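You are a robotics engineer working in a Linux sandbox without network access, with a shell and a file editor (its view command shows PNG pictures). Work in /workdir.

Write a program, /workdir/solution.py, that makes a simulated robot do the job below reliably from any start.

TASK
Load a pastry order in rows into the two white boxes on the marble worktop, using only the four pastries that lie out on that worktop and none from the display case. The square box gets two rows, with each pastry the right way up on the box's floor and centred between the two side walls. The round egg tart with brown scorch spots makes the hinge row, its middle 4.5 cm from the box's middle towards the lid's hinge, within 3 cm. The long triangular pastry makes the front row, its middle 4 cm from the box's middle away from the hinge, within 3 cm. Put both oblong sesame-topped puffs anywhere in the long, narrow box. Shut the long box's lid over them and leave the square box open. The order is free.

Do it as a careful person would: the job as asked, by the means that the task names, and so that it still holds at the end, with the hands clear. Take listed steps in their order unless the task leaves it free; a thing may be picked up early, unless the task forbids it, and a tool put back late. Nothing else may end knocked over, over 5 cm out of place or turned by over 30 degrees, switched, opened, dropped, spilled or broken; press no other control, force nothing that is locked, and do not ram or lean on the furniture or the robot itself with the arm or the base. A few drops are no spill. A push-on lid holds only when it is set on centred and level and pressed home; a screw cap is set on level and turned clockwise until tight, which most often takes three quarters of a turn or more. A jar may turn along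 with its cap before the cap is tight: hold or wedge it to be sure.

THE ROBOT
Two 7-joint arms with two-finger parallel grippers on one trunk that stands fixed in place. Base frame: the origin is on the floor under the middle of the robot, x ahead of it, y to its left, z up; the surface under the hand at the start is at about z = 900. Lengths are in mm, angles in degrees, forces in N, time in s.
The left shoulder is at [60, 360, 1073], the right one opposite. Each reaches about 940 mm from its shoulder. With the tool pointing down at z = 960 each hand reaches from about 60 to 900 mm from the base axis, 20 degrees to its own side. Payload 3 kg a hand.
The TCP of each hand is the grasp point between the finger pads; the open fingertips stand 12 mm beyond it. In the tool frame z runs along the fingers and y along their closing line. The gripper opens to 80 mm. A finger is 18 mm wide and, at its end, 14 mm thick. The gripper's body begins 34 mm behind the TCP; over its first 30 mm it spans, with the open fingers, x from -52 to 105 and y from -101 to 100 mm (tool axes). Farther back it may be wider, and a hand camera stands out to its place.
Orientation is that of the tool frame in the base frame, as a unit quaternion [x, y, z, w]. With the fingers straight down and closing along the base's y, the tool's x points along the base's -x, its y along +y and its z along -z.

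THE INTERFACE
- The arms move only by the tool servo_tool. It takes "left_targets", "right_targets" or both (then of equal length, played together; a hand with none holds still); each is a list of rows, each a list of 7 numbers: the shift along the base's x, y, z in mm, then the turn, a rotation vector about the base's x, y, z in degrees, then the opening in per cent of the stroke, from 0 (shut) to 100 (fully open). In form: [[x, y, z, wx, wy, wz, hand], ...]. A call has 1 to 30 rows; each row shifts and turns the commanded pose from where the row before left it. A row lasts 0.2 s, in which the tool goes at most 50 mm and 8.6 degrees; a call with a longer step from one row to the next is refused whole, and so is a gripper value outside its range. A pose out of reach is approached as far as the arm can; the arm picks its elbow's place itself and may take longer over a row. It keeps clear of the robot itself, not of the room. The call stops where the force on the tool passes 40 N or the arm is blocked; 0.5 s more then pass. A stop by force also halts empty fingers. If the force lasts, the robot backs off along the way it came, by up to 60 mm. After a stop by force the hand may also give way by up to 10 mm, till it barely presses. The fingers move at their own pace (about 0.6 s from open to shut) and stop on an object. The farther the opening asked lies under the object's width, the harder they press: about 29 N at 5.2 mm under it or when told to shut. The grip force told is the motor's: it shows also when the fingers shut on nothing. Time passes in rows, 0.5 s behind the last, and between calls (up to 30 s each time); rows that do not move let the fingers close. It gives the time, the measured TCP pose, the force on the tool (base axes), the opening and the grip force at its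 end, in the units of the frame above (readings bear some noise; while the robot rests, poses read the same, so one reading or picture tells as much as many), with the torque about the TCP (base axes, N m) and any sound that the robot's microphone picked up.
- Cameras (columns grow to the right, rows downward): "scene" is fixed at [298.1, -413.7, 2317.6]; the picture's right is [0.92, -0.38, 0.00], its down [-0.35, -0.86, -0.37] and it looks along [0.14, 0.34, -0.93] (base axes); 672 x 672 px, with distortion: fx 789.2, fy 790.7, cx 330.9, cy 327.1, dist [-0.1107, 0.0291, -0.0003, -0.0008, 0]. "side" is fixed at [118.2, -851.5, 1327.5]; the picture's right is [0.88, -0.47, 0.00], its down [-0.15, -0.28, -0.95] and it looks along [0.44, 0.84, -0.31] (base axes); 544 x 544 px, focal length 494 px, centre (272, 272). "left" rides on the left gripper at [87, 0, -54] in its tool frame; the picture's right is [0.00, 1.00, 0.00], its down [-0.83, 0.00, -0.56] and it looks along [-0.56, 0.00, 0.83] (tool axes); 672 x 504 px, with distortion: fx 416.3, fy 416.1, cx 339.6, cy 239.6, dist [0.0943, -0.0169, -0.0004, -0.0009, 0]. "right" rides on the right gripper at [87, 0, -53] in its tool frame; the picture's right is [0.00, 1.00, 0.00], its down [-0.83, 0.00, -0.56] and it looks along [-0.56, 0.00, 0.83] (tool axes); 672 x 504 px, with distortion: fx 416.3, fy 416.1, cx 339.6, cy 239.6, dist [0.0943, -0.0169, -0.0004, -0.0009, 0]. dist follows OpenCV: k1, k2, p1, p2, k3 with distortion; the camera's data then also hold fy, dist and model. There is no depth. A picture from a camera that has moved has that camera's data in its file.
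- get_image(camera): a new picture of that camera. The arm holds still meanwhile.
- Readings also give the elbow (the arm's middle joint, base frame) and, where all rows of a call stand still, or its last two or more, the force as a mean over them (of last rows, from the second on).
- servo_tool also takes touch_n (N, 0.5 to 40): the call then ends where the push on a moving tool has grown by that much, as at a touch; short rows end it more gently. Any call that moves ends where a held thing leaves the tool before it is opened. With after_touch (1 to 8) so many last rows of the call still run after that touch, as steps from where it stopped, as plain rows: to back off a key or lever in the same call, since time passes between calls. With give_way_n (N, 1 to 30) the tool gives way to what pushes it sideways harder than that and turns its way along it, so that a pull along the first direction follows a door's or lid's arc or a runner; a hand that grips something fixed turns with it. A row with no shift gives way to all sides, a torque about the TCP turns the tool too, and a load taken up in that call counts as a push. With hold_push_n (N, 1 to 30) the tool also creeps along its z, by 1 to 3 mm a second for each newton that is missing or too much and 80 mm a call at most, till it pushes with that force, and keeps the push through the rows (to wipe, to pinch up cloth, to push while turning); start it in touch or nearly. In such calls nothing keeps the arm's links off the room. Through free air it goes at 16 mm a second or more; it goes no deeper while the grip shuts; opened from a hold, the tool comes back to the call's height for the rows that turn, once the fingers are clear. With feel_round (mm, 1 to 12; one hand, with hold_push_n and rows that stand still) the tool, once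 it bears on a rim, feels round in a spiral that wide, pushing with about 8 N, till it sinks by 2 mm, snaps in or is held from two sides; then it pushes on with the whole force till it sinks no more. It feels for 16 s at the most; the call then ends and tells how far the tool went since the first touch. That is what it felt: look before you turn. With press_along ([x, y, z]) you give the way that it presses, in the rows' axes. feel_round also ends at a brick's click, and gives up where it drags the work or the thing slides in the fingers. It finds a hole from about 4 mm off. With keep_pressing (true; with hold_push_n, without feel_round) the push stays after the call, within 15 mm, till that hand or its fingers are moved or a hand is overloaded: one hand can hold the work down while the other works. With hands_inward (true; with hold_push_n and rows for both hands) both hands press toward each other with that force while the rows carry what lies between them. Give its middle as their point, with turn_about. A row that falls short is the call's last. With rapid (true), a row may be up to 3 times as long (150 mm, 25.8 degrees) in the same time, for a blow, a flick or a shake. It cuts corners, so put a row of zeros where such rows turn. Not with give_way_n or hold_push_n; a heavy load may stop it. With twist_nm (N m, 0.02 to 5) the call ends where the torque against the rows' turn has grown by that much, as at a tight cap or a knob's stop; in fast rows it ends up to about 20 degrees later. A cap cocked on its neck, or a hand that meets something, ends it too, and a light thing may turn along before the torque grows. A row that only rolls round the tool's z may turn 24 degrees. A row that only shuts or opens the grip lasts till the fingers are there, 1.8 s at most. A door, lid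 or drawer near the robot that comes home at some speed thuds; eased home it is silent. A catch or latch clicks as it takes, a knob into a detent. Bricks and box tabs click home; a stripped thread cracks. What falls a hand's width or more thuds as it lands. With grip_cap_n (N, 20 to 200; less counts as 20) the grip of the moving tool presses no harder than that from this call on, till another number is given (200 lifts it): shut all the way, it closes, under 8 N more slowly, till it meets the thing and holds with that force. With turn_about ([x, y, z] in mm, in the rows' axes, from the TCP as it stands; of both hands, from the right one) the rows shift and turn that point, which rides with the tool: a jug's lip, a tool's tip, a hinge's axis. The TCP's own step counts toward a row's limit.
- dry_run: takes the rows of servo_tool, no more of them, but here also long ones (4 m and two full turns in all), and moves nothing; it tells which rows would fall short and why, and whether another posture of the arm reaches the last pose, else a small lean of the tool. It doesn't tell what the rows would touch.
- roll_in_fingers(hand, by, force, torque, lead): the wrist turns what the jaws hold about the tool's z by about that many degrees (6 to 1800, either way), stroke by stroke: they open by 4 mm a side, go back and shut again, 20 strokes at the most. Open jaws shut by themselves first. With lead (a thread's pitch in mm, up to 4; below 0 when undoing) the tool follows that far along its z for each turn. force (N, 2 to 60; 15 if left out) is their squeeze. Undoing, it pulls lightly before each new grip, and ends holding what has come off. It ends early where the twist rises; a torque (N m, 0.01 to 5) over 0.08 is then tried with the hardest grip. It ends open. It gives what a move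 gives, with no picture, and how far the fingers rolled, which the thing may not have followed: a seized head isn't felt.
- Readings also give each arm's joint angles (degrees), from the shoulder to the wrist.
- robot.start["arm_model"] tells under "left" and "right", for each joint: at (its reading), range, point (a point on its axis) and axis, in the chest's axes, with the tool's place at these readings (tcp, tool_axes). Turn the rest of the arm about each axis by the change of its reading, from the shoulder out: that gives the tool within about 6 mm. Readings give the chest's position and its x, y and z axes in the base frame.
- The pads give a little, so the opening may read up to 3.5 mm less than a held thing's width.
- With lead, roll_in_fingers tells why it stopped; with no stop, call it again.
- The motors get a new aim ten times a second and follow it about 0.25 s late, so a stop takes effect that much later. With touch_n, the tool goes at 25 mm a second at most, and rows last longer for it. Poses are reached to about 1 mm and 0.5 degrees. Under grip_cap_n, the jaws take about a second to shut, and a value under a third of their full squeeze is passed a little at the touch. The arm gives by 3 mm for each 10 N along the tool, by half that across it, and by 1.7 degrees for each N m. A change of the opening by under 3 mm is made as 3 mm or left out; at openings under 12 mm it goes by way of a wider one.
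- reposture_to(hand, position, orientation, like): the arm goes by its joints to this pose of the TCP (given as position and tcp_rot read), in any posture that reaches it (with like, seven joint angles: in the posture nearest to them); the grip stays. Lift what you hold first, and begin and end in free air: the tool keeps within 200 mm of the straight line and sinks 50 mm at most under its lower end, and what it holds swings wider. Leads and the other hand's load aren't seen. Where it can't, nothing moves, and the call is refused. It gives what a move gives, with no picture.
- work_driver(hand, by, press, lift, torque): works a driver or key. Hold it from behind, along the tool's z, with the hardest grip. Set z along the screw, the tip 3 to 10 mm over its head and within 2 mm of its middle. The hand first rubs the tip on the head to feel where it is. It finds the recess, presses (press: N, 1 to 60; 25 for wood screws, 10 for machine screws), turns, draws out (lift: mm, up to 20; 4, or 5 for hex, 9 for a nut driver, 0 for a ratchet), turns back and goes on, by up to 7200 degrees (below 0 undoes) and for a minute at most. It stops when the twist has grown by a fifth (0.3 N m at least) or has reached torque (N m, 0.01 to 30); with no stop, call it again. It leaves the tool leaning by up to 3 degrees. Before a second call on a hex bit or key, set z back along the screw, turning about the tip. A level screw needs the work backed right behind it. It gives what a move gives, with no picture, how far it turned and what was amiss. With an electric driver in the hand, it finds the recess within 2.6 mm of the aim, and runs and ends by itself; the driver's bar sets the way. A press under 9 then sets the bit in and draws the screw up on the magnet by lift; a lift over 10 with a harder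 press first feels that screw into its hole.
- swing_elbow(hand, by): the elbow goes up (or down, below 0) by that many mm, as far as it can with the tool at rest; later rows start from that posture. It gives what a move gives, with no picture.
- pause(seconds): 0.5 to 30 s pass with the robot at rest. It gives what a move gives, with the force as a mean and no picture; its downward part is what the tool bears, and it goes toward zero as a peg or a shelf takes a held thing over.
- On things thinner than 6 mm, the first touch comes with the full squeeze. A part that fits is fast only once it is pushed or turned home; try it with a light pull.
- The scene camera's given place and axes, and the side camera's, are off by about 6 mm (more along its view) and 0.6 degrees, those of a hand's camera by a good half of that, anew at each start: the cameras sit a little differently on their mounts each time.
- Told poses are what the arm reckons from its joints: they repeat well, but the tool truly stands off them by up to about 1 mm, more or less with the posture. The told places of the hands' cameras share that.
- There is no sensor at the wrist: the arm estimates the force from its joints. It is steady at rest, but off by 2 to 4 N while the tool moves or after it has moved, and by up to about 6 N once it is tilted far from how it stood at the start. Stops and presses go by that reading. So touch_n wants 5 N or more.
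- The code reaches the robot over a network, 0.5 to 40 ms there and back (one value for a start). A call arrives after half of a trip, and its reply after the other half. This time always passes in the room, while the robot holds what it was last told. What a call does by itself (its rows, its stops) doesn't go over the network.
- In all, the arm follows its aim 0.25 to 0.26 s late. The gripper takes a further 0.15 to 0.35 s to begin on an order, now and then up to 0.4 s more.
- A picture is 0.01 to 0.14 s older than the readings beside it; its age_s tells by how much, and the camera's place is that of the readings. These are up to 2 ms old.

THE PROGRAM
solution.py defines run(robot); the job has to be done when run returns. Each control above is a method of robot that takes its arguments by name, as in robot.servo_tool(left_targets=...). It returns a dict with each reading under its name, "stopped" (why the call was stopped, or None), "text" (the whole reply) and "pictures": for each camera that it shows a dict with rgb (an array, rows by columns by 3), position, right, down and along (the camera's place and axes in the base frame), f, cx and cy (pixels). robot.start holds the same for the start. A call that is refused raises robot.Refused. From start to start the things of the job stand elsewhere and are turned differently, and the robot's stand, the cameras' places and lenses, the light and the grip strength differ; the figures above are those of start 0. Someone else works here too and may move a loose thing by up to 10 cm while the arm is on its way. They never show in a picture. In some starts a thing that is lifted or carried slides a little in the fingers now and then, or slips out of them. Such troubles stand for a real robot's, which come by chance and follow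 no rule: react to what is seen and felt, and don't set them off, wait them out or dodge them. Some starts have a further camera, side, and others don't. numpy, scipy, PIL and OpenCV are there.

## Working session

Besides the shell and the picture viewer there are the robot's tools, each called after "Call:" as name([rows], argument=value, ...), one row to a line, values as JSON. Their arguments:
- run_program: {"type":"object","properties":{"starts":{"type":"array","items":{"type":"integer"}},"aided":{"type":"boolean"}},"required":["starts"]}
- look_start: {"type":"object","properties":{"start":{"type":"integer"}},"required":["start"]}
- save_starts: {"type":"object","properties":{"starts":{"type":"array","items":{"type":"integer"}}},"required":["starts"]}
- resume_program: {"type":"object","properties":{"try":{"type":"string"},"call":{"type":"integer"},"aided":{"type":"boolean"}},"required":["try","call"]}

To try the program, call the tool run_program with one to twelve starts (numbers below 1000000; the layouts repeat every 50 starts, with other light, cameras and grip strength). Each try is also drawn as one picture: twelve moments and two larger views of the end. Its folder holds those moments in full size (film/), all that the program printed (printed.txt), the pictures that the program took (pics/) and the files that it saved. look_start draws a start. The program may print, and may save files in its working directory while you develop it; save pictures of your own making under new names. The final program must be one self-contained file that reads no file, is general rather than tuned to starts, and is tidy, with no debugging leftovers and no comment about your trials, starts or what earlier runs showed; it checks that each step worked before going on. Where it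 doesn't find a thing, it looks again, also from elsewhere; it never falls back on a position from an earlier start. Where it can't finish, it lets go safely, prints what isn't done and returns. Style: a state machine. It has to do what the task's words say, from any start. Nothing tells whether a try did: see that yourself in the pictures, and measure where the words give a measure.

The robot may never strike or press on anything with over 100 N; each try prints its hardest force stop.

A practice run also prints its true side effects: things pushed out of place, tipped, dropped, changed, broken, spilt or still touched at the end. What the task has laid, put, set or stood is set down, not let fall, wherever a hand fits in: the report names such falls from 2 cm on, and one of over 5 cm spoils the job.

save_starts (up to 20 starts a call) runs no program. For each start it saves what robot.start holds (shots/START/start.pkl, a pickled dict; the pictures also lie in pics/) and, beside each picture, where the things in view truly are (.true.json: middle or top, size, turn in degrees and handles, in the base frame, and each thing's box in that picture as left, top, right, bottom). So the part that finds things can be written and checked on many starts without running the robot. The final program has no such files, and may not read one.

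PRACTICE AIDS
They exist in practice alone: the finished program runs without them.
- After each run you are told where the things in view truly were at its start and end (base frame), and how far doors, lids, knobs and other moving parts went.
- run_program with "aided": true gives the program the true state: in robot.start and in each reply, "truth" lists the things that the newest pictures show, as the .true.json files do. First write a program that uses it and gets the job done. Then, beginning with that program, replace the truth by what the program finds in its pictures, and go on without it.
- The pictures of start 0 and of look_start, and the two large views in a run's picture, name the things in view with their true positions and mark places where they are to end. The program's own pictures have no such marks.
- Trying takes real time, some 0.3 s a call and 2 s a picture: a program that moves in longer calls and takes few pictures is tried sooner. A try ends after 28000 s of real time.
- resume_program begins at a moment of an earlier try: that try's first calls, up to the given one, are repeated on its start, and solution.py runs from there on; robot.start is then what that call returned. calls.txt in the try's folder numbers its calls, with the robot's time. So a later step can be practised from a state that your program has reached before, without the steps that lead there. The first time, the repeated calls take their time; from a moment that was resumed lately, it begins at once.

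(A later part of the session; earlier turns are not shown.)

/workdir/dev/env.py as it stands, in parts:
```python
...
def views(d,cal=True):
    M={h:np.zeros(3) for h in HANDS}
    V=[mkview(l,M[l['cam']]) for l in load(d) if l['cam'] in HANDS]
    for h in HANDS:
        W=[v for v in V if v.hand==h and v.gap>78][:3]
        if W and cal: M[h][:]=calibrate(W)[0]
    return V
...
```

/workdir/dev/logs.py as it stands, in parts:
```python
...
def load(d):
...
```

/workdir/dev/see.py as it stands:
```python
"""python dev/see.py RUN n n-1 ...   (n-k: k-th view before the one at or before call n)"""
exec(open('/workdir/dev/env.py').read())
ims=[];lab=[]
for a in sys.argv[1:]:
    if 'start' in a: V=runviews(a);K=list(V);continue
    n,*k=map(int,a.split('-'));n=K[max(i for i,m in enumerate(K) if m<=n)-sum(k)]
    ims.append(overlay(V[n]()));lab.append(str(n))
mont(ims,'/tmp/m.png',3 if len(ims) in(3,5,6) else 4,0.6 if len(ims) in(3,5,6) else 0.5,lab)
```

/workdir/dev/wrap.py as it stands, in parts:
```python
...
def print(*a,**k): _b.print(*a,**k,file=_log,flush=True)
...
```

View /workdir/runs/050_start52/film.png

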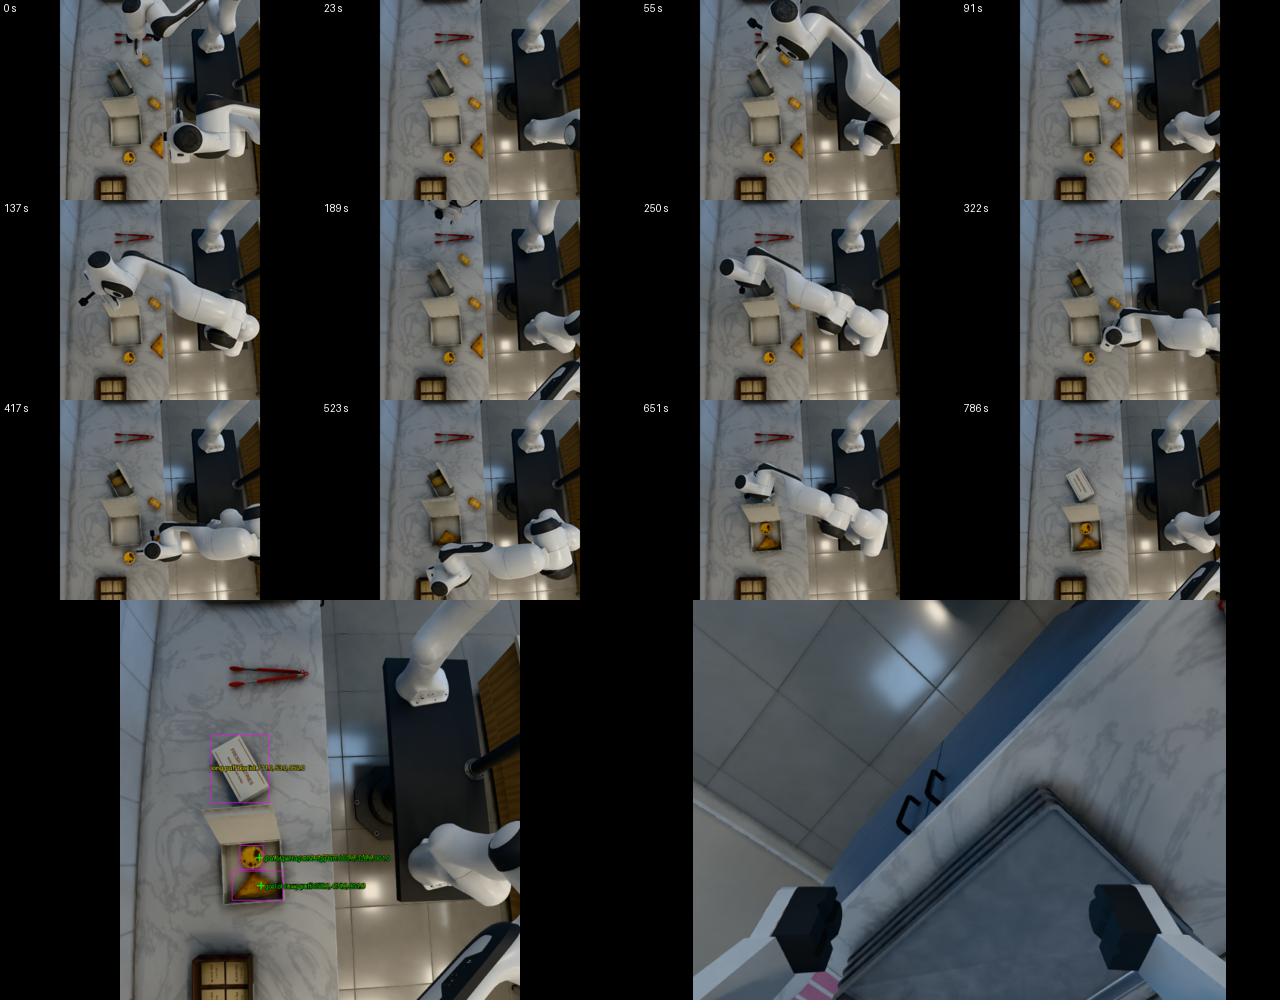

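Call:
run_program(starts=[54,56,71,74,75,76,80,81,85,86,87,89], aided=true)

```text
start 54: the program ran to its end; ended at 820 s after 655 calls; force stops 0; side effects: tart box was pushed out of place; picture: runs/051_start54/film.png
truly, at the start (base frame, mm): portuguese egg tart middle [537.0, 525.0, 915.0], turned -122.0 degrees; four-tart box top [624.0, 257.0, 901.0], turned 87.0 degrees; curry puff middle [476.0, 307.0, 918.0], turned -93.0 degrees; sesame pork puff middle [595.0, 102.0, 919.0], turned 91.0 degrees; long puff box top [624.0, -159.0, 901.0], turned 179.0 degrees; sesame pork puff middle [438.0, 10.0, 919.0], turned 112.0 degrees; long puff box lid middle [623.0, -216.0, 1008.0], turned to 98.0 degrees (shut 0.0, open 115.0); four-tart box lid middle [493.0, 264.0, 1038.0], turned to 115.0 degrees (shut 0.0, open 115.0); four-tart box middle [624.0, 257.0, 925.0], turned 87.0 degrees; long puff box middle [624.0, -159.0, 926.0], turned 179.0 degrees; tongs middle [588.0, -324.0, 915.0], turned -3.0 degrees
truly, at the end (base frame, mm): portuguese egg tart middle [642.0, 156.0, 919.0], turned 97.0 degrees; four-tart box top [690.0, 165.0, 901.0], turned 101.0 degrees; curry puff middle [724.0, 165.0, 922.0], turned -80.0 degrees; sesame pork puff middle [660.0, -162.0, 923.0], turned 89.0 degrees; sesame pork puff middle [588.0, -161.0, 923.0], turned 87.0 degrees; long puff box lid middle [625.0, -154.0, 952.0], turned to -0.0 degrees (shut 0.0, open 115.0)
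truly, parts that move: long puff box lid turns from 0 (shut) to 115 (open) degrees: 98 at the start, -0 to 98 on the way, -0 at the end; four-tart box lid turns from 0 (shut) to 115 (open) degrees: 115 at the start, 111.3 to 115 on the way, 111.3 at the end

start 56: the program ran to its end; ended at 556 s after 440 calls; force stops 0; side effects: none; picture: runs/051_start56/film.png
truly, at the start (base frame, mm): portuguese egg tart middle [649.0, 610.0, 915.0], turned 147.0 degrees; four-tart box top [611.0, 399.0, 901.0], turned -87.0 degrees; curry puff middle [533.0, 589.0, 918.0], turned -87.0 degrees; sesame pork puff middle [532.0, 207.0, 919.0], turned -104.0 degrees; long puff box top [685.0, -94.0, 901.0], turned -20.0 degrees; sesame pork puff middle [552.0, -344.0, 919.0], turned -105.0 degrees; long puff box lid middle [705.0, -39.0, 1008.0], turned to 98.0 degrees (shut 0.0, open 115.0); four-tart box lid middle [742.0, 406.0, 1038.0], turned to 115.0 degrees (shut 0.0, open 115.0); four-tart box middle [611.0, 399.0, 925.0], turned -87.0 degrees; long puff box middle [685.0, -94.0, 926.0], turned -20.0 degrees; tongs middle [648.0, -246.0, 915.0], turned 3.0 degrees
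truly, at the end (base frame, mm): portuguese egg tart middle [655.0, 400.0, 919.0], turned 95.0 degrees; four-tart box top [611.0, 399.0, 901.0], turned -87.0 degrees; curry puff middle [575.0, 391.0, 922.0], turned -80.0 degrees; sesame pork puff middle [654.0, -81.0, 923.0], turned -110.0 degrees; sesame pork puff middle [721.0, -106.0, 923.0], turned -111.0 degrees; long puff box lid middle [683.0, -99.0, 952.0], turned to -0.0 degrees (shut 0.0, open 115.0)
truly, parts that move: long puff box lid turns from 0 (shut) to 115 (open) degrees: 98 at the start, -0 to 98 on the way, -0 at the end; four-tart box lid turns from 0 (shut) to 115 (open) degrees: 115 at the start, 115 to 115 on the way, 115 at the end

start 71: the program ran to its end; ended at 581 s after 448 calls; force stops 0; side effects: none; picture: runs/051_start71/film.png
truly, at the start (base frame, mm): portuguese egg tart middle [652.0, 498.0, 915.0], turned -18.0 degrees; four-tart box top [593.0, 268.0, 901.0], turned 80.0 degrees; curry puff middle [426.0, 437.0, 918.0], turned -88.0 degrees; sesame pork puff middle [610.0, 113.0, 919.0], turned -8.0 degrees; long puff box top [671.0, -25.0, 901.0], turned 32.0 degrees; sesame pork puff middle [439.0, -166.0, 919.0], turned -91.0 degrees; long puff box lid middle [641.0, 24.0, 1008.0], turned to 98.0 degrees (shut 0.0, open 115.0); four-tart box lid middle [464.0, 291.0, 1038.0], turned to 115.0 degrees (shut 0.0, open 115.0); four-tart box middle [593.0, 268.0, 925.0], turned 80.0 degrees; tongs middle [603.0, -288.0, 915.0], turned 2.0 degrees; long puff box middle [671.0, -25.0, 926.0], turned 32.0 degrees
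truly, at the end (base frame, mm): portuguese egg tart middle [548.0, 275.0, 919.0], turned -156.0 degrees; four-tart box top [593.0, 268.0, 901.0], turned 80.0 degrees; curry puff middle [632.0, 259.0, 922.0], turned -100.0 degrees; sesame pork puff middle [641.0, -45.0, 923.0], turned 123.0 degrees; long puff box top [674.0, -24.0, 901.0], turned 32.0 degrees; sesame pork puff middle [706.0, -2.0, 923.0], turned -60.0 degrees; long puff box lid middle [677.0, -28.0, 952.0], turned to -0.0 degrees (shut 0.0, open 115.0)
truly, parts that move: long puff box lid turns from 0 (shut) to 115 (open) degrees: 98 at the start, -0 to 101.4 on the way, -0 at the end; four-tart box lid turns from 0 (shut) to 115 (open) degrees: 115 at the start, 115 to 115 on the way, 115 at the end

start 74: the program ran to its end; ended at 552 s after 425 calls; force stops 0; side effects: none; picture: runs/051_start74/film.png
truly, at the start (base frame, mm): portuguese egg tart middle [756.0, 519.0, 915.0], turned 128.0 degrees; four-tart box top [639.0, 260.0, 901.0], turned -94.0 degrees; curry puff middle [533.0, 491.0, 918.0], turned -94.0 degrees; sesame pork puff middle [532.0, -9.0, 919.0], turned -6.0 degrees; long puff box top [693.0, -24.0, 901.0], turned 8.0 degrees; sesame pork puff middle [444.0, -202.0, 919.0], turned -13.0 degrees; long puff box lid middle [684.0, 33.0, 1008.0], turned to 98.0 degrees (shut 0.0, open 115.0); four-tart box middle [639.0, 260.0, 925.0], turned -94.0 degrees; four-tart box lid middle [770.0, 251.0, 1038.0], turned to 115.0 degrees (shut 0.0, open 115.0); long puff box middle [693.0, -24.0, 926.0], turned 8.0 degrees; tongs middle [589.0, -363.0, 915.0], turned -4.0 degrees
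truly, at the end (base frame, mm): portuguese egg tart middle [683.0, 257.0, 919.0], turned 76.0 degrees; four-tart box top [639.0, 260.0, 901.0], turned -94.0 degrees; curry puff middle [603.0, 258.0, 922.0], turned -91.0 degrees; sesame pork puff middle [730.0, -21.0, 923.0], turned 100.0 degrees; sesame pork puff middle [655.0, -31.0, 923.0], turned 97.0 degrees; long puff box lid middle [693.0, -30.0, 952.0], turned to -0.0 degrees (shut 0.0, open 115.0)
truly, parts that move: long puff box lid turns from 0 (shut) to 115 (open) degrees: 98 at the start, -0 to 98 on the way, -0 at the end; four-tart box lid turns from 0 (shut) to 115 (open) degrees: 115 at the start, 115 to 115 on the way, 115 at the end

start 75: the program ran to its end; ended at 650 s after 482 calls; force stops 0; side effects: none; picture: runs/051_start75/film.png
truly, at the start (base frame, mm): portuguese egg tart middle [545.0, 481.0, 915.0], turned 177.0 degrees; four-tart box top [590.0, 211.0, 901.0], turned -84.0 degrees; curry puff middle [409.0, 291.0, 918.0], turned -84.0 degrees; sesame pork puff middle [435.0, -60.0, 919.0], turned -119.0 degrees; long puff box top [690.0, -75.0, 901.0], turned 78.0 degrees; sesame pork puff middle [541.0, -129.0, 919.0], turned 70.0 degrees; long puff box lid middle [634.0, -63.0, 1008.0], turned to 98.0 degrees (shut 0.0, open 115.0); four-tart box lid middle [720.0, 225.0, 1038.0], turned to 115.0 degrees (shut 0.0, open 115.0); long puff box middle [690.0, -75.0, 926.0], turned 78.0 degrees; four-tart box middle [590.0, 211.0, 925.0], turned -84.0 degrees; tongs middle [648.0, -411.0, 915.0], turned 6.0 degrees
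truly, at the end (base frame, mm): portuguese egg tart middle [633.0, 216.0, 919.0], turned -147.0 degrees; four-tart box top [590.0, 211.0, 901.0], turned -84.0 degrees; curry puff middle [553.0, 203.0, 922.0], turned -84.0 degrees; sesame pork puff middle [697.0, -36.0, 923.0], turned -11.0 degrees; sesame pork puff middle [685.0, -110.0, 923.0], turned 167.0 degrees; long puff box lid middle [695.0, -76.0, 952.0], turned to -0.0 degrees (shut 0.0, open 115.0)
truly, parts that move: long puff box lid turns from 0 (shut) to 115 (open) degrees: 98 at the start, -0 to 98 on the way, -0 at the end; four-tart box lid turns from 0 (shut) to 115 (open) degrees: 115 at the start, 115 to 115 on the way, 115 at the end

start 76: the program ran to its end; ended at 642 s after 503 calls; force stops 0; side effects: none; picture: runs/051_start76/film.png
truly, at the start (base frame, mm): portuguese egg tart middle [533.0, 499.0, 915.0], turned -132.0 degrees; four-tart box top [557.0, 60.0, 901.0], turned 118.0 degrees; curry puff middle [454.0, 363.0, 918.0], turned -95.0 degrees; sesame pork puff middle [436.0, -128.0, 919.0], turned 40.0 degrees; long puff box top [589.0, -243.0, 901.0], turned -57.0 degrees; sesame pork puff middle [363.0, -264.0, 919.0], turned -116.0 degrees; long puff box lid middle [637.0, -212.0, 1008.0], turned to 98.0 degrees (shut 0.0, open 115.0); four-tart box middle [557.0, 60.0, 925.0], turned 118.0 degrees; four-tart box lid middle [442.0, -2.0, 1038.0], turned to 115.0 degrees (shut 0.0, open 115.0); long puff box middle [589.0, -243.0, 926.0], turned -57.0 degrees; tongs middle [513.0, -520.0, 915.0], turned -5.0 degrees
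truly, at the end (base frame, mm): portuguese egg tart middle [518.0, 36.0, 919.0], turned 110.0 degrees; four-tart box top [557.0, 60.0, 901.0], turned 118.0 degrees; curry puff middle [588.0, 76.0, 922.0], turned -62.0 degrees; sesame pork puff middle [609.0, -276.0, 923.0], turned 33.0 degrees; long puff box top [589.0, -243.0, 901.0], turned -57.0 degrees; sesame pork puff middle [570.0, -213.0, 923.0], turned 31.0 degrees; long puff box lid middle [585.0, -246.0, 952.0], turned to -0.0 degrees (shut 0.0, open 115.0)
truly, parts that move: long puff box lid turns from 0 (shut) to 115 (open) degrees: 98 at the start, -0 to 98 on the way, -0 at the end; four-tart box lid turns from 0 (shut) to 115 (open) degrees: 115 at the start, 115 to 115 on the way, 115 at the end

start 80: the program ran to its end; ended at 617 s after 487 calls; force stops 0; side effects: none; picture: runs/051_start80/film.png
truly, at the start (base frame, mm): portuguese egg tart middle [646.0, 396.0, 915.0], turned -68.0 degrees; four-tart box top [632.0, 160.0, 901.0], turned -18.0 degrees; curry puff middle [535.0, 430.0, 918.0], turned -90.0 degrees; sesame pork puff middle [510.0, -83.0, 919.0], turned 69.0 degrees; long puff box top [697.0, -202.0, 901.0], turned 4.0 degrees; sesame pork puff middle [467.0, -263.0, 919.0], turned 1.0 degrees; long puff box lid middle [693.0, -145.0, 1008.0], turned to 98.0 degrees (shut 0.0, open 115.0); four-tart box lid middle [671.0, 285.0, 1038.0], turned to 115.0 degrees (shut 0.0, open 115.0); long puff box middle [697.0, -202.0, 926.0], turned 4.0 degrees; four-tart box middle [632.0, 160.0, 925.0], turned -18.0 degrees; tongs middle [611.0, -383.0, 915.0], turned 0.0 degrees
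truly, at the end (base frame, mm): portuguese egg tart middle [644.0, 202.0, 919.0], turned 126.0 degrees; four-tart box top [632.0, 160.0, 901.0], turned -18.0 degrees; curry puff middle [625.0, 126.0, 922.0], turned -15.0 degrees; sesame pork puff middle [734.0, -201.0, 923.0], turned 92.0 degrees; sesame pork puff middle [660.0, -206.0, 923.0], turned 93.0 degrees; long puff box lid middle [698.0, -208.0, 952.0], turned to -0.0 degrees (shut 0.0, open 115.0)
truly, parts that move: long puff box lid turns from 0 (shut) to 115 (open) degrees: 98 at the start, -0 to 98 on the way, -0 at the end; four-tart box lid turns from 0 (shut) to 115 (open) degrees: 115 at the start, 115 to 115 on the way, 115 at the end

start 81: the program ran to its end; ended at 559 s after 439 calls; force stops 0; side effects: none; picture: runs/051_start81/film.png
truly, at the start (base frame, mm): portuguese egg tart middle [646.0, 481.0, 915.0], turned 69.0 degrees; four-tart box top [604.0, 265.0, 901.0], turned 135.0 degrees; curry puff middle [445.0, 525.0, 918.0], turned -94.0 degrees; sesame pork puff middle [394.0, 182.0, 919.0], turned -98.0 degrees; long puff box top [621.0, -115.0, 901.0], turned -148.0 degrees; sesame pork puff middle [404.0, -225.0, 919.0], turned -70.0 degrees; long puff box lid middle [651.0, -164.0, 1008.0], turned to 98.0 degrees (shut 0.0, open 115.0); four-tart box lid middle [512.0, 173.0, 1038.0], turned to 115.0 degrees (shut 0.0, open 115.0); long puff box middle [621.0, -115.0, 926.0], turned -148.0 degrees; tongs middle [544.0, -319.0, 915.0], turned -4.0 degrees; four-tart box middle [604.0, 265.0, 925.0], turned 135.0 degrees
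truly, at the end (base frame, mm): portuguese egg tart middle [572.0, 233.0, 919.0], turned -11.0 degrees; four-tart box top [604.0, 265.0, 901.0], turned 135.0 degrees; curry puff middle [628.0, 288.0, 922.0], turned -45.0 degrees; sesame pork puff middle [590.0, -136.0, 923.0], turned 121.0 degrees; sesame pork puff middle [653.0, -94.0, 923.0], turned -60.0 degrees; long puff box lid middle [618.0, -111.0, 952.0], turned to -0.0 degrees (shut 0.0, open 115.0)
truly, parts that move: long puff box lid turns from 0 (shut) to 115 (open) degrees: 98 at the start, -0 to 98 on the way, -0 at the end; four-tart box lid turns from 0 (shut) to 115 (open) degrees: 115 at the start, 115 to 115 on the way, 115 at the end

start 85: the program ran to its end; ended at 605 s after 468 calls; force stops 0; side effects: none; picture: runs/051_start85/film.png
truly, at the start (base frame, mm): portuguese egg tart middle [608.0, 396.0, 915.0], turned -112.0 degrees; four-tart box top [677.0, 133.0, 901.0], turned 120.0 degrees; curry puff middle [507.0, 472.0, 918.0], turned -90.0 degrees; sesame pork puff middle [483.0, -125.0, 919.0], turned -19.0 degrees; long puff box top [718.0, -122.0, 901.0], turned 131.0 degrees; sesame pork puff middle [488.0, -228.0, 919.0], turned 142.0 degrees; long puff box lid middle [674.0, -159.0, 1008.0], turned to 98.0 degrees (shut 0.0, open 115.0); four-tart box lid middle [564.0, 67.0, 1038.0], turned to 115.0 degrees (shut 0.0, open 115.0); long puff box middle [718.0, -122.0, 926.0], turned 131.0 degrees; tongs middle [655.0, -375.0, 915.0], turned 0.0 degrees; four-tart box middle [677.0, 133.0, 925.0], turned 120.0 degrees
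truly, at the end (base frame, mm): portuguese egg tart middle [639.0, 111.0, 919.0], turned 131.0 degrees; four-tart box top [677.0, 133.0, 901.0], turned 120.0 degrees; curry puff middle [708.0, 147.0, 922.0], turned -60.0 degrees; sesame pork puff middle [692.0, -93.0, 923.0], turned 39.0 degrees; sesame pork puff middle [743.0, -149.0, 923.0], turned -141.0 degrees; long puff box lid middle [722.0, -118.0, 952.0], turned to -0.0 degrees (shut 0.0, open 115.0)
truly, parts that move: long puff box lid turns from 0 (shut) to 115 (open) degrees: 98 at the start, -0 to 98 on the way, -0 at the end; four-tart box lid turns from 0 (shut) to 115 (open) degrees: 115 at the start, 115 to 115 on the way, 115 at the end

start 86: the program ran to its end; ended at 750 s after 579 calls; force stops 1, the hardest at 40 N; side effects: none; picture: runs/051_start86/film.png
truly, at the start (base frame, mm): portuguese egg tart middle [549.0, 481.0, 915.0], turned -65.0 degrees; four-tart box top [637.0, 119.0, 901.0], turned 90.0 degrees; curry puff middle [410.0, 171.0, 918.0], turned -87.0 degrees; sesame pork puff middle [470.0, -137.0, 919.0], turned 46.0 degrees; long puff box top [670.0, -126.0, 901.0], turned 151.0 degrees; sesame pork puff middle [637.0, -351.0, 919.0], turned 155.0 degrees; long puff box lid middle [642.0, -177.0, 1008.0], turned to 98.0 degrees (shut 0.0, open 115.0); four-tart box lid middle [506.0, 120.0, 1038.0], turned to 115.0 degrees (shut 0.0, open 115.0); long puff box middle [670.0, -126.0, 926.0], turned 151.0 degrees; four-tart box middle [637.0, 119.0, 925.0], turned 90.0 degrees; tongs middle [598.0, -532.0, 915.0], turned 3.0 degrees
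truly, at the end (base frame, mm): portuguese egg tart middle [590.0, 118.0, 919.0], turned 152.0 degrees; four-tart box top [637.0, 119.0, 901.0], turned 90.0 degrees; curry puff middle [673.0, 117.0, 922.0], turned -91.0 degrees; sesame pork puff middle [638.0, -109.0, 923.0], turned -119.0 degrees; sesame pork puff middle [702.0, -144.0, 923.0], turned 61.0 degrees; long puff box lid middle [673.0, -121.0, 952.0], turned to -0.0 degrees (shut 0.0, open 115.0)
truly, parts that move: long puff box lid turns from 0 (shut) to 115 (open) degrees: 98 at the start, -0 to 98 on the way, -0 at the end; four-tart box lid turns from 0 (shut) to 115 (open) degrees: 115 at the start, 115 to 115 on the way, 115 at the end

start 87: the program ran to its end; ended at 606 s after 476 calls; force stops 0; side effects: none; picture: runs/051_start87/film.png
truly, at the start (base frame, mm): portuguese egg tart middle [722.0, 478.0, 915.0], turned -100.0 degrees; four-tart box top [717.0, 172.0, 901.0], turned 105.0 degrees; curry puff middle [532.0, 285.0, 918.0], turned -93.0 degrees; sesame pork puff middle [472.0, 39.0, 919.0], turned -121.0 degrees; long puff box top [730.0, -42.0, 901.0], turned -30.0 degrees; sesame pork puff middle [465.0, -228.0, 919.0], turned 2.0 degrees; long puff box lid middle [759.0, 8.0, 1008.0], turned to 98.0 degrees (shut 0.0, open 115.0); four-tart box lid middle [591.0, 137.0, 1038.0], turned to 115.0 degrees (shut 0.0, open 115.0); long puff box middle [730.0, -42.0, 926.0], turned -30.0 degrees; tongs middle [660.0, -425.0, 915.0], turned -3.0 degrees; four-tart box middle [717.0, 172.0, 925.0], turned 105.0 degrees
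truly, at the end (base frame, mm): portuguese egg tart middle [674.0, 159.0, 919.0], turned 135.0 degrees; four-tart box top [717.0, 172.0, 901.0], turned 105.0 degrees; curry puff middle [753.0, 179.0, 922.0], turned -75.0 degrees; sesame pork puff middle [763.0, -59.0, 923.0], turned -118.0 degrees; sesame pork puff middle [698.0, -26.0, 923.0], turned 60.0 degrees; long puff box lid middle [728.0, -46.0, 952.0], turned to -0.0 degrees (shut 0.0, open 115.0)
truly, parts that move: long puff box lid turns from 0 (shut) to 115 (open) degrees: 98 at the start, -0 to 98 on the way, -0 at the end; four-tart box lid turns from 0 (shut) to 115 (open) degrees: 115 at the start, 115 to 115 on the way, 115 at the end

start 89: the program ran to its end; ended at 551 s after 432 calls; force stops 0; side effects: none; picture: runs/051_start89/film.png
truly, at the start (base frame, mm): portuguese egg tart middle [460.0, 416.0, 915.0], turned -92.0 degrees; four-tart box top [587.0, 133.0, 901.0], turned -177.0 degrees; curry puff middle [588.0, 536.0, 918.0], turned -96.0 degrees; sesame pork puff middle [379.0, -100.0, 919.0], turned -115.0 degrees; long puff box top [642.0, -165.0, 901.0], turned -161.0 degrees; sesame pork puff middle [440.0, -359.0, 919.0], turned 74.0 degrees; long puff box lid middle [661.0, -220.0, 1008.0], turned to 98.0 degrees (shut 0.0, open 115.0); four-tart box middle [587.0, 133.0, 925.0], turned -177.0 degrees; four-tart box lid middle [593.0, 2.0, 1038.0], turned to 115.0 degrees (shut 0.0, open 115.0); long puff box middle [642.0, -165.0, 926.0], turned -161.0 degrees; tongs middle [570.0, -489.0, 915.0], turned -6.0 degrees
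truly, at the end (base frame, mm): portuguese egg tart middle [591.0, 89.0, 919.0], turned -143.0 degrees; four-tart box top [587.0, 133.0, 901.0], turned -177.0 degrees; curry puff middle [587.0, 173.0, 922.0], turned 3.0 degrees; sesame pork puff middle [607.0, -179.0, 923.0], turned 109.0 degrees; sesame pork puff middle [674.0, -154.0, 923.0], turned -71.0 degrees; long puff box lid middle [640.0, -161.0, 952.0], turned to -0.0 degrees (shut 0.0, open 115.0)
truly, parts that move: long puff box lid turns from 0 (shut) to 115 (open) degrees: 98 at the start, -0 to 98 on the way, -0 at the end; four-tart box lid turns from 0 (shut) to 115 (open) degrees: 115 at the start, 115 to 115 on the way, 115 at the end
```

```bash
cd /workdir; dev/lg 051_start54 305 432 | cut -c1-150; echo; grep -A22 "DRAG" runs/051_start86/out.txt | cut -c1-170
```

```text
 ~309 r [622, -246, 1093, 88, 0, 0] n 4 top 1293 off 1.5 0.2 7s gap 79.8 sq 0.1
 >312 r [622, -246, 1048, 88, 0, 0] off 1.3 0.4 el 4 F [0.4 0.9 0.1] gap 33.8 sq 0.0
 >313 r [623, -232, 1050, 88, 0, 0] off 1.5 0.3 el 4 F [0.2 0.4 0. ] gap 33.8 sq 0.1
 >314 r [623, -217, 1051, 88, 0, 0] off 2.0 0.4 el 5 F [-0.2 -0.4 0.8] gap 33.8 sq 0.1
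 >315 r [624, -202, 1050, 88, 0, 0] off 0.7 0.6 el 1 F [-0.2 0. 0.1] gap 33.8 sq 0.1
 >316 r [624, -187, 1045, 88, 0, 0] off 0.1 0.6 el 2 F [0.7 0.2 0.6] gap 33.8 sq 0.0
 >317 r [624, -174, 1039, 88, 0, 0] off 0.8 0.4 el 3 F [0. 0. 0.3] gap 33.8 sq 0.1
 >318 r [625, -161, 1030, 88, 0, 0] off 0.5 0.4 el 3 F [ 0.3 -0.1 0. ] gap 33.8 sq 0.1
 >319 r [625, -151, 1020, 88, 0, 0] off 0.9 0.4 el 4 F [-0.2 0.8 0.1] gap 33.8 sq 0.0
 >320 r [625, -142, 1008, 88, 0, 0] off 1.0 0.6 el 5 F [0. 1.1 0.3] gap 33.8 sq 0.1
 >321 r [626, -135, 994, 88, 0, 0] off 0.8 0.4 el 5 F [-0.3 0.5 0.7] gap 33.8 sq 0.2
 >322 r [626, -131, 979, 88, 0, 0] off 0.7 0.4 el 7 F [-0.3 0. -0.7] gap 33.8 sq 0.0
 SOUND ['heard: thud']
 >323 r [626, -130, 964, 88, 0, 0] off 1.6 0.4 el 6 F [-0.3 -0.6 0.9] gap 33.8 sq 0.0
 >324 r [626, -130, 1014, 88, 0, 0] off 1.2 0.4 el 6 F [-0.2 0.3 -0.2] gap 33.8 sq 0.1
 ~326 r [625, -128, 1064, 90, 25, 0] n 1 top 1064 off 0.2 0.3 2s gap 33.8 sq 0.1
 ~332 r [578, -122, 1116, -30, 5, 0] n 2 top 1116 off 0.5 0.3 5s gap 80.2 sq 0.1
 ~337 r [672, -122, 1116, 210, 5, 0] n 3 top 1116 off 0.1 0.2 9s gap 80.2 sq 0.1
 lid #338 1 [-0.0] err [0.9 0.2 0.2] z 901 tilt 0
CHOOSE call 338 t=462
 move triangular pastry DRAG left (-33, 0) cost 7.7 3.0 [473.5 306.2 266.9] -> [446.6 433.4 266.9] cpu 10
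APPROACH call 338 t=462
 ~344 r [350, -650, 1360, -45, 13, 0] n 5 top 1360 off 0.2 0.1 20s gap 80.2 sq 0.0
 ~350 l [447, 319, 1008, -33, -33, 0] n 5 top 1272 off 0.8 0.3 9s gap 80.2 sq 0.0
 sight #353 tri True 0.73 [472.3 307.6 267.3] err [-3.7 0.6 0.3] z 918 tilt 0
 >354 l [464, 308, 974, -33, -33, 0] off 0.9 0.3 el 14 F [-2. -1.3 1.3] gap 16.3 sq 0.1
 sight #355 tri True 0.84 [472. 308.1 267.3] err [-4. 1.1 0.3] z 918 tilt 0
 >356 l [464, 308, 974, -33, -33, 0] off 0.6 0.3 el 14 F [-1.6 -1.5 1.5] gap 16.3 sq 0.1
SLIDE call 356 t=496
 >357 l [464, 308, 955, -33, -33, 0] off 0.9 0.3 el 21 F [-0.5 -1.6 1.3] gap 16.3 sq 0.0
 >379 l [439, 434, 942, -33, -33, 0] off 1.8 0.2 el 48 F [-0.5 -3.5 5.1] gap 16.3 sq 0.0
 >380 l [439, 434, 942, -33, -33, 0] off 1.9 0.2 el 48 F [-0.3 -3.5 5.2] gap 16.3 sq 0.0
RELEASE call 380 t=520
 >381 l [439, 434, 972, -33, -33, 0] off 0.7 0.4 el 46 F [-0.6 0.9 -0.9] gap 16.3 sq 0.0
 >382 l [420, 446, 1005, -33, -33, 0] off 0.7 0.4 el 48 F [ 0.3 0.3 -0.4] gap 16.3 sq 0.1
LOCATE call 382 t=522
 ~384 l [386, 461, 1019, -30, -15, 0] n 1 top 1019 off 0.4 0.2 2s gap 16.3 sq 0.0
 sight #387 tri True 0.89 [450.1 430.6 266.2] err [-2.9 0.6 0.2] z 918 tilt 0
CHOOSE call 387 t=527
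 move triangular pastry boxed left (0, 0) cost 0.3 5.3 [450.1 430.6 266.2] -> [644.2 255.6 86.8] cpu 1
APPROACH call 387 t=527
 ~389 l [451, 437, 984, -90, 0, 0] n 1 top 984 off 0.7 0.1 4s gap 80.2 sq 0.1
 sight #390 tri True 0.84 [451.3 430.6 265.8] err [-1.7 0.6 -0.2] z 918 tilt 0
 >391 l [452, 437, 944, -91, 0, 0] off 0.8 0.3 el 1 F [ 0.4 -0.6 2.4] gap 80.2 sq 0.0
 sight #392 tri True 0.86 [451.8 430.6 266. ] err [-1.2 0.6 0. ] z 918 tilt 0
 >393 l [452, 437, 944, -90, 0, 0] off 0.8 0.2 el 1 F [ 0.4 -0.5 2.3] gap 80.2 sq 0.0
GRIP call 393 t=533
 >394 l [452, 437, 914, -90, 0, 0] off 0.7 0.2 el 0 F [ 0.6 -0.9 1.5] gap 80.2 sq 0.1
 >397 l [452, 437, 941, -90, 0, 0] off 0.6 0.2 el 0 F [ 0.9 -0.6 -1.7] gap 74.9 sq 0.2
 sink #412 True 913.4 66.1 3.7 peak 12.9
 pinch 3.78 gap 66.1
CARRY call 417 t=555
 >418 l [452, 437, 930, -90, 0, 0] off 0.4 0.2 el 1 F [-0.2 0.8 -2.5] gap 66.1 sq 3.3
 track #419 True 0.97 z 935 tilt 0 err [ 2.5 0.6 -1. ] z 935 tilt 0
 >420 l [452, 437, 984, -90, 0, 0] off 0.4 0.2 el 1 F [1.2 0.8 0.1] gap 66.1 sq 3.6
 track #421 True 0.94 z 989 tilt 0 err [ 2.9 0.6 -1. ] z 989 tilt 0
 ~423 l [562, 470, 1005, -90, 0, 0] n 1 top 1005 off 0.9 0.2 3s gap 66.1 sq 3.7
 track #424 True 0.75 z 1010 tilt 0 err [ 2.6 0.7 -0.5] z 1010 tilt 0
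 ~426 l [617, 415, 1005, -90, 0, 0] n 1 top 1005 off 0.7 0.2 3s gap 66.1 sq 3.6
 track #427 True 0.92 z 1010 tilt 0 err [ 2.6 0.9 -0.5] z 1010 tilt 0
 ~429 l [644, 250, 1006, -90, 0, 0] n 1 top 1006 off 0.8 0.2 3s gap 66.1 sq 3.5
SET_DOWN call 429 t=568
 track #430 True 0.90 z 1011 tilt 1 err [ 2.7 1. -0.4] z 1011 tilt 0
 in_place #430 False 0.03 [-0.2 0.3 0.2] err [-66.7 91.8 -14.2] z 901 tilt 0
 >431 l [644, 262, 1006, -90, 0, 0] off 1.3 0.2 el 1 F [ 0.4 0. -0.4] gap 66.1 sq 3.3
PUT_BACK call 431 t=570

  move triangular pastry DRAG left (0, 0) cost 0.2 3.0 [409.6 170.7 272.9] -> [395.8 213.6 272.9] cpu 29
APPROACH call 364 t=488
    ~370 r [350, -650, 1360, -45, 13, 0] n 5 top 1360 off 1.1 0.3 37s gap 80.0 sq 0.1
    ~376 l [402, 170, 1014, -12, 0, 0] n 5 top 1273 off 0.6 0.1 9s gap 52.5 sq 0.1
  sight #379 tri True 0.82 [409.3 170.7 273.2] err [-0.7 -0.3  0.2] z 918 tilt 0 
    >380 l [401, 170, 974, -12, 0, 0] off 1.0 0.3 el 1 F [-1.5  0.4  2.1] gap 16.5 sq 0.1
  sight #381 tri True 0.83 [409.3 170.8 273.2] err [-0.7 -0.2  0.2] z 918 tilt 0 
    >382 l [401, 170, 974, -12, 0, 0] off 0.9 0.3 el 1 F [-1.5  0.   2.2] gap 16.5 sq 0.1
SLIDE call 382 t=540
    >383 l [401, 170, 955, -12, 0, 0] off 0.4 0.3 el 1 F [-1.1 -0.6  1.9] gap 16.5 sq 0.1
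    STOP stopped (left hand): the force on the tool passed its limit at 40 N (the readings are from
    >409 l [388, 213, 940, -12, 0, 0] off 3.8 0.6 el 5 F [-0.8 -2.1  5.5] gap 16.5 sq 0.5
    >410 l [389, 212, 943, -13, 0, 0] off 0.2 0.2 el 5 F [-0.8 -1.4  4. ] gap 16.5 sq 0.3
RELEASE call 410 t=564
    >411 l [389, 212, 973, -13, 0, 0] off 1.7 0.3 el 5 F [-0.4 -1.   0.4] gap 16.5 sq 0.0
    >412 l [388, 212, 1013, -13, 0, 0] off 1.5 0.3 el 6 F [-1.3  0.7  1. ] gap 16.5 sq 0.0
LOCATE call 412 t=566
    ~414 l [366, 213, 1031, 0, 5, 0] n 1 top 1031 off 0.7 0.1 2s gap 16.5 sq 0.0
  sight #417 tri True 0.86 [398.7 209.2 272.7] err [-1.3  0.2 -0.3] z 918 tilt 0 
CHOOSE call 417 t=571
  move triangular pastry boxed left (-13, 0) cost 0.4 9.5 [398.7 209.2 272.7] -> [658.2 120.  270. ] cpu 1
APPROACH call 417 t=571
    ~420 l [397, 224, 983, -84, -13, 0] n 2 top 1007 off 0.4 0.3 6s gap 80.0 sq 0.0
```

```bash
cd /workdir; export OMP_NUM_THREADS=1; python - <<'E'
import pickle
for l in pickle.load(open('runs/051_start54/views.pkl','rb')):
    if 280<l['n']<445: print(l['n'],l['tag'],l['tcp'].round(),[(t['name'][-6:],t.get('centre',t.get('top')),t.get('yaw',t.get('now'))) for t in l['truth'] if 'four' in t['name']][:3])
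E
grep "40 N" runs/051_start86/out.txt; sed -n '383,412p' runs/051_start86/calls.txt | tr '\n' ';'; python dev/see.py 051_start54 353 387 392 421 424 427
```

```text
286 locate [ 673. -137. 1032.] [('rt box', [624.0, 257.0, 901.0], 87.0), ('rt box', [624.0, 257.0, 925.0], 87.0), ('ox lid', [493.0, 264.0, 1038.0], 115.0)]
289 shut [ 636. -131. 1064.] [('rt box', [624.0, 257.0, 901.0], 87.0), ('rt box', [624.0, 257.0, 925.0], 87.0), ('ox lid', [493.0, 264.0, 1038.0], 115.0)]
293 shut [ 566. -115. 1047.] [('rt box', [624.0, 257.0, 901.0], 87.0), ('ox lid', [493.0, 264.0, 1038.0], 115.0), ('rt box', [624.0, 257.0, 925.0], 87.0)]
297 shut [ 638. -128. 1063.] [('rt box', [624.0, 257.0, 901.0], 87.0), ('rt box', [624.0, 257.0, 925.0], 87.0), ('ox lid', [493.0, 264.0, 1038.0], 115.0)]
329 shut [ 625. -128. 1064.] [('rt box', [624.0, 257.0, 901.0], 87.0), ('rt box', [624.0, 257.0, 925.0], 87.0), ('ox lid', [493.0, 264.0, 1038.0], 115.0)]
333 shut [ 578. -122. 1116.] [('rt box', [624.0, 257.0, 901.0], 87.0), ('ox lid', [493.0, 264.0, 1038.0], 115.0), ('rt box', [624.0, 257.0, 925.0], 87.0)]
338 shut [ 672. -122. 1116.] [('rt box', [624.0, 257.0, 901.0], 87.0), ('rt box', [624.0, 257.0, 925.0], 87.0), ('ox lid', [493.0, 264.0, 1038.0], 115.0)]
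353 approach [ 448.  318. 1007.] [('rt box', [687.0, 213.0, 901.0], 84.0), ('ox lid', [562.0, 227.0, 1041.0], 111.6), ('rt box', [687.0, 213.0, 925.0], 84.0)]
355 approach [464. 309. 974.] [('rt box', [687.0, 213.0, 901.0], 84.0), ('ox lid', [562.0, 227.0, 1041.0], 111.6), ('rt box', [687.0, 213.0, 925.0], 84.0)]
387 locate [ 386.  461. 1018.] [('rt box', [687.0, 213.0, 901.0], 84.0), ('ox lid', [562.0, 227.0, 1041.0], 111.6), ('rt box', [687.0, 213.0, 925.0], 84.0)]
390 approach [451. 436. 984.] [('rt box', [687.0, 213.0, 901.0], 84.0), ('ox lid', [562.0, 227.0, 1041.0], 111.6), ('rt box', [687.0, 213.0, 925.0], 84.0)]
392 approach [452. 437. 944.] [('rt box', [687.0, 213.0, 901.0], 84.0), ('ox lid', [562.0, 227.0, 1041.0], 111.6), ('rt box', [687.0, 213.0, 925.0], 84.0)]
417 grip [453. 437. 913.] [('rt box', [687.0, 213.0, 901.0], 84.0), ('ox lid', [562.0, 227.0, 1041.0], 111.6), ('rt box', [687.0, 213.0, 925.0], 84.0)]
419 carry [452. 437. 930.] [('rt box', [687.0, 213.0, 901.0], 84.0), ('ox lid', [562.0, 227.0, 1041.0], 111.6), ('rt box', [687.0, 213.0, 925.0], 84.0)]
421 carry [452. 437. 984.] [('rt box', [687.0, 213.0, 901.0], 84.0), ('ox lid', [562.0, 227.0, 1041.0], 111.6), ('rt box', [687.0, 213.0, 925.0], 84.0)]
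424 carry [ 563.  469. 1005.] [('rt box', [687.0, 213.0, 901.0], 84.0), ('ox lid', [562.0, 227.0, 1041.0], 111.6), ('rt box', [687.0, 213.0, 925.0], 84.0)]
427 carry [ 618.  415. 1005.] [('rt box', [687.0, 213.0, 901.0], 84.0), ('ox lid', [562.0, 227.0, 1041.0], 111.6), ('rt box', [687.0, 213.0, 925.0], 84.0)]
430 set_down [ 644.  250. 1006.] [('rt box', [690.0, 165.0, 901.0], 101.0), ('rt box', [690.0, 165.0, 925.0], 101.0), ('ox lid', [567.0, 141.0, 1041.0], 111.3)]
    STOP stopped (left hand): the force on the tool passed its limit at 40 N (the readings are from
383 540.9 s servo_tool;384 541.6 s servo_tool;385 542.3 s servo_tool;386 543.1 s servo_tool;387 543.8 s servo_tool;388 544.5 s servo_tool;389 545.3 s servo_tool;390 546.0 s servo_tool;391 546.8 s servo_tool;392 547.5 s servo_tool;393 548.2 s servo_tool;394 549.0 s servo_tool;395 549.7 s servo_tool;396 550.4 s servo_tool;397 551.2 s servo_tool;398 551.9 s servo_tool;399 552.6 s servo_tool;400 553.4 s servo_tool;401 554.1 s servo_tool;402 555.3 s pause;403 556.0 s servo_tool;404 556.7 s servo_tool;405 557.5 s servo_tool;406 558.9 s pause;407 559.6 s servo_tool;408 560.8 s pause;409 563.1 s servo_tool;410 563.9 s servo_tool;411 564.8 s servo_tool;412 566.1 s servo_tool;
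```

View /tmp/m.png

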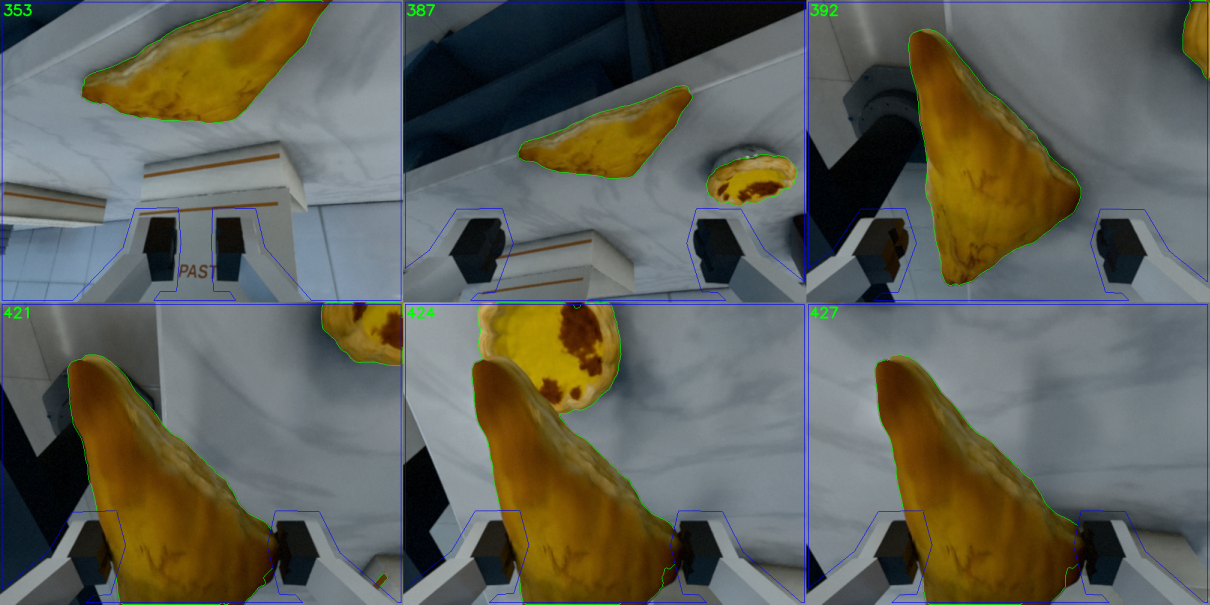

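```bash
cd /workdir; sed -n '338,353p' runs/051_start54/calls.txt | tr '\n' ';'; cat > solution.py <<'E'
def run(robot):
    s=robot.start
    print(s['left_position'],s['left_tcp_rot'],s['right_position'])
    for i in range(3):
        r=robot.get_image(camera='scene')
        print([(t.get('centre'),t.get('yaw',t.get('now'))) for t in r['truth'] if 'four' in t['name'] and 'centre' in t])
        robot.pause(seconds=0.5)
E
```

```text
338 462.4 s get_image;339 474.8 s reposture_to;340 476.5 s reposture_to;341 478.1 s reposture_to;342 479.7 s reposture_to;343 481.3 s reposture_to;344 482.4 s pause;345 484.6 s reposture_to;346 486.0 s reposture_to;347 487.3 s reposture_to;348 489.0 s reposture_to;349 489.9 s reposture_to;350 491.1 s pause;351 492.4 s servo_tool;352 493.9 s pause;353 493.9 s get_image;
```

Call:
resume_program(try="051_start54", call=348, aided=true)

```text
start 54: the program ran to its end; ended at 492 s after 6 calls; force stops 0; side effects: tart box was pushed out of place; picture: runs/052_start54/film.png
truly, at the start (base frame, mm): portuguese egg tart middle [537.0, 525.0, 915.0], turned -122.0 degrees; four-tart box top [624.0, 257.0, 901.0], turned 87.0 degrees; curry puff middle [476.0, 307.0, 918.0], turned -93.0 degrees; sesame pork puff middle [595.0, 102.0, 919.0], turned 91.0 degrees; long puff box top [624.0, -159.0, 901.0], turned 179.0 degrees; sesame pork puff middle [438.0, 10.0, 919.0], turned 112.0 degrees; long puff box lid middle [623.0, -216.0, 1008.0], turned to 98.0 degrees (shut 0.0, open 115.0); four-tart box lid middle [493.0, 264.0, 1038.0], turned to 115.0 degrees (shut 0.0, open 115.0); four-tart box middle [624.0, 257.0, 925.0], turned 87.0 degrees; long puff box middle [624.0, -159.0, 926.0], turned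 179.0 degrees; tongs middle [588.0, -324.0, 915.0], turned -3.0 degrees
truly, at the end (base frame, mm): portuguese egg tart middle [537.0, 525.0, 915.0], turned -122.0 degrees; four-tart box top [687.0, 213.0, 901.0], turned 84.0 degrees; curry puff middle [476.0, 307.0, 918.0], turned -93.0 degrees; sesame pork puff middle [660.0, -162.0, 923.0], turned 89.0 degrees; sesame pork puff middle [588.0, -161.0, 923.0], turned 87.0 degrees; long puff box lid middle [625.0, -154.0, 952.0], turned to -0.0 degrees (shut 0.0, open 115.0); four-tart box lid middle [562.0, 227.0, 1041.0], turned to 111.6 degrees (shut 0.0, open 115.0); four-tart box middle [687.0, 213.0, 925.0], turned 84.0 degrees; tea bag sachet middle [740.0, 612.0, 910.0], turned -94.0 degrees
truly, parts that move: long puff box lid turns from 0 (shut) to 115 (open) degrees: 98 at the start, -0 to 98 on the way, -0 at the end; four-tart box lid turns from 0 (shut) to 115 (open) degrees: 115 at the start, 111.6 to 115 on the way, 111.6 at the end
[441.6, 347.5, 1007.1] [0.271, 0.919, -0.081, 0.273] [349.7, -649.9, 1360.0]
[([562.0, 227.0, 1041.0], 111.6), ([687.0, 213.0, 925.0], 84.0)]
[([562.0, 227.0, 1041.0], 111.6), ([687.0, 213.0, 925.0], 84.0)]
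[([562.0, 227.0, 1041.0], 111.6), ([687.0, 213.0, 925.0], 84.0)]
```

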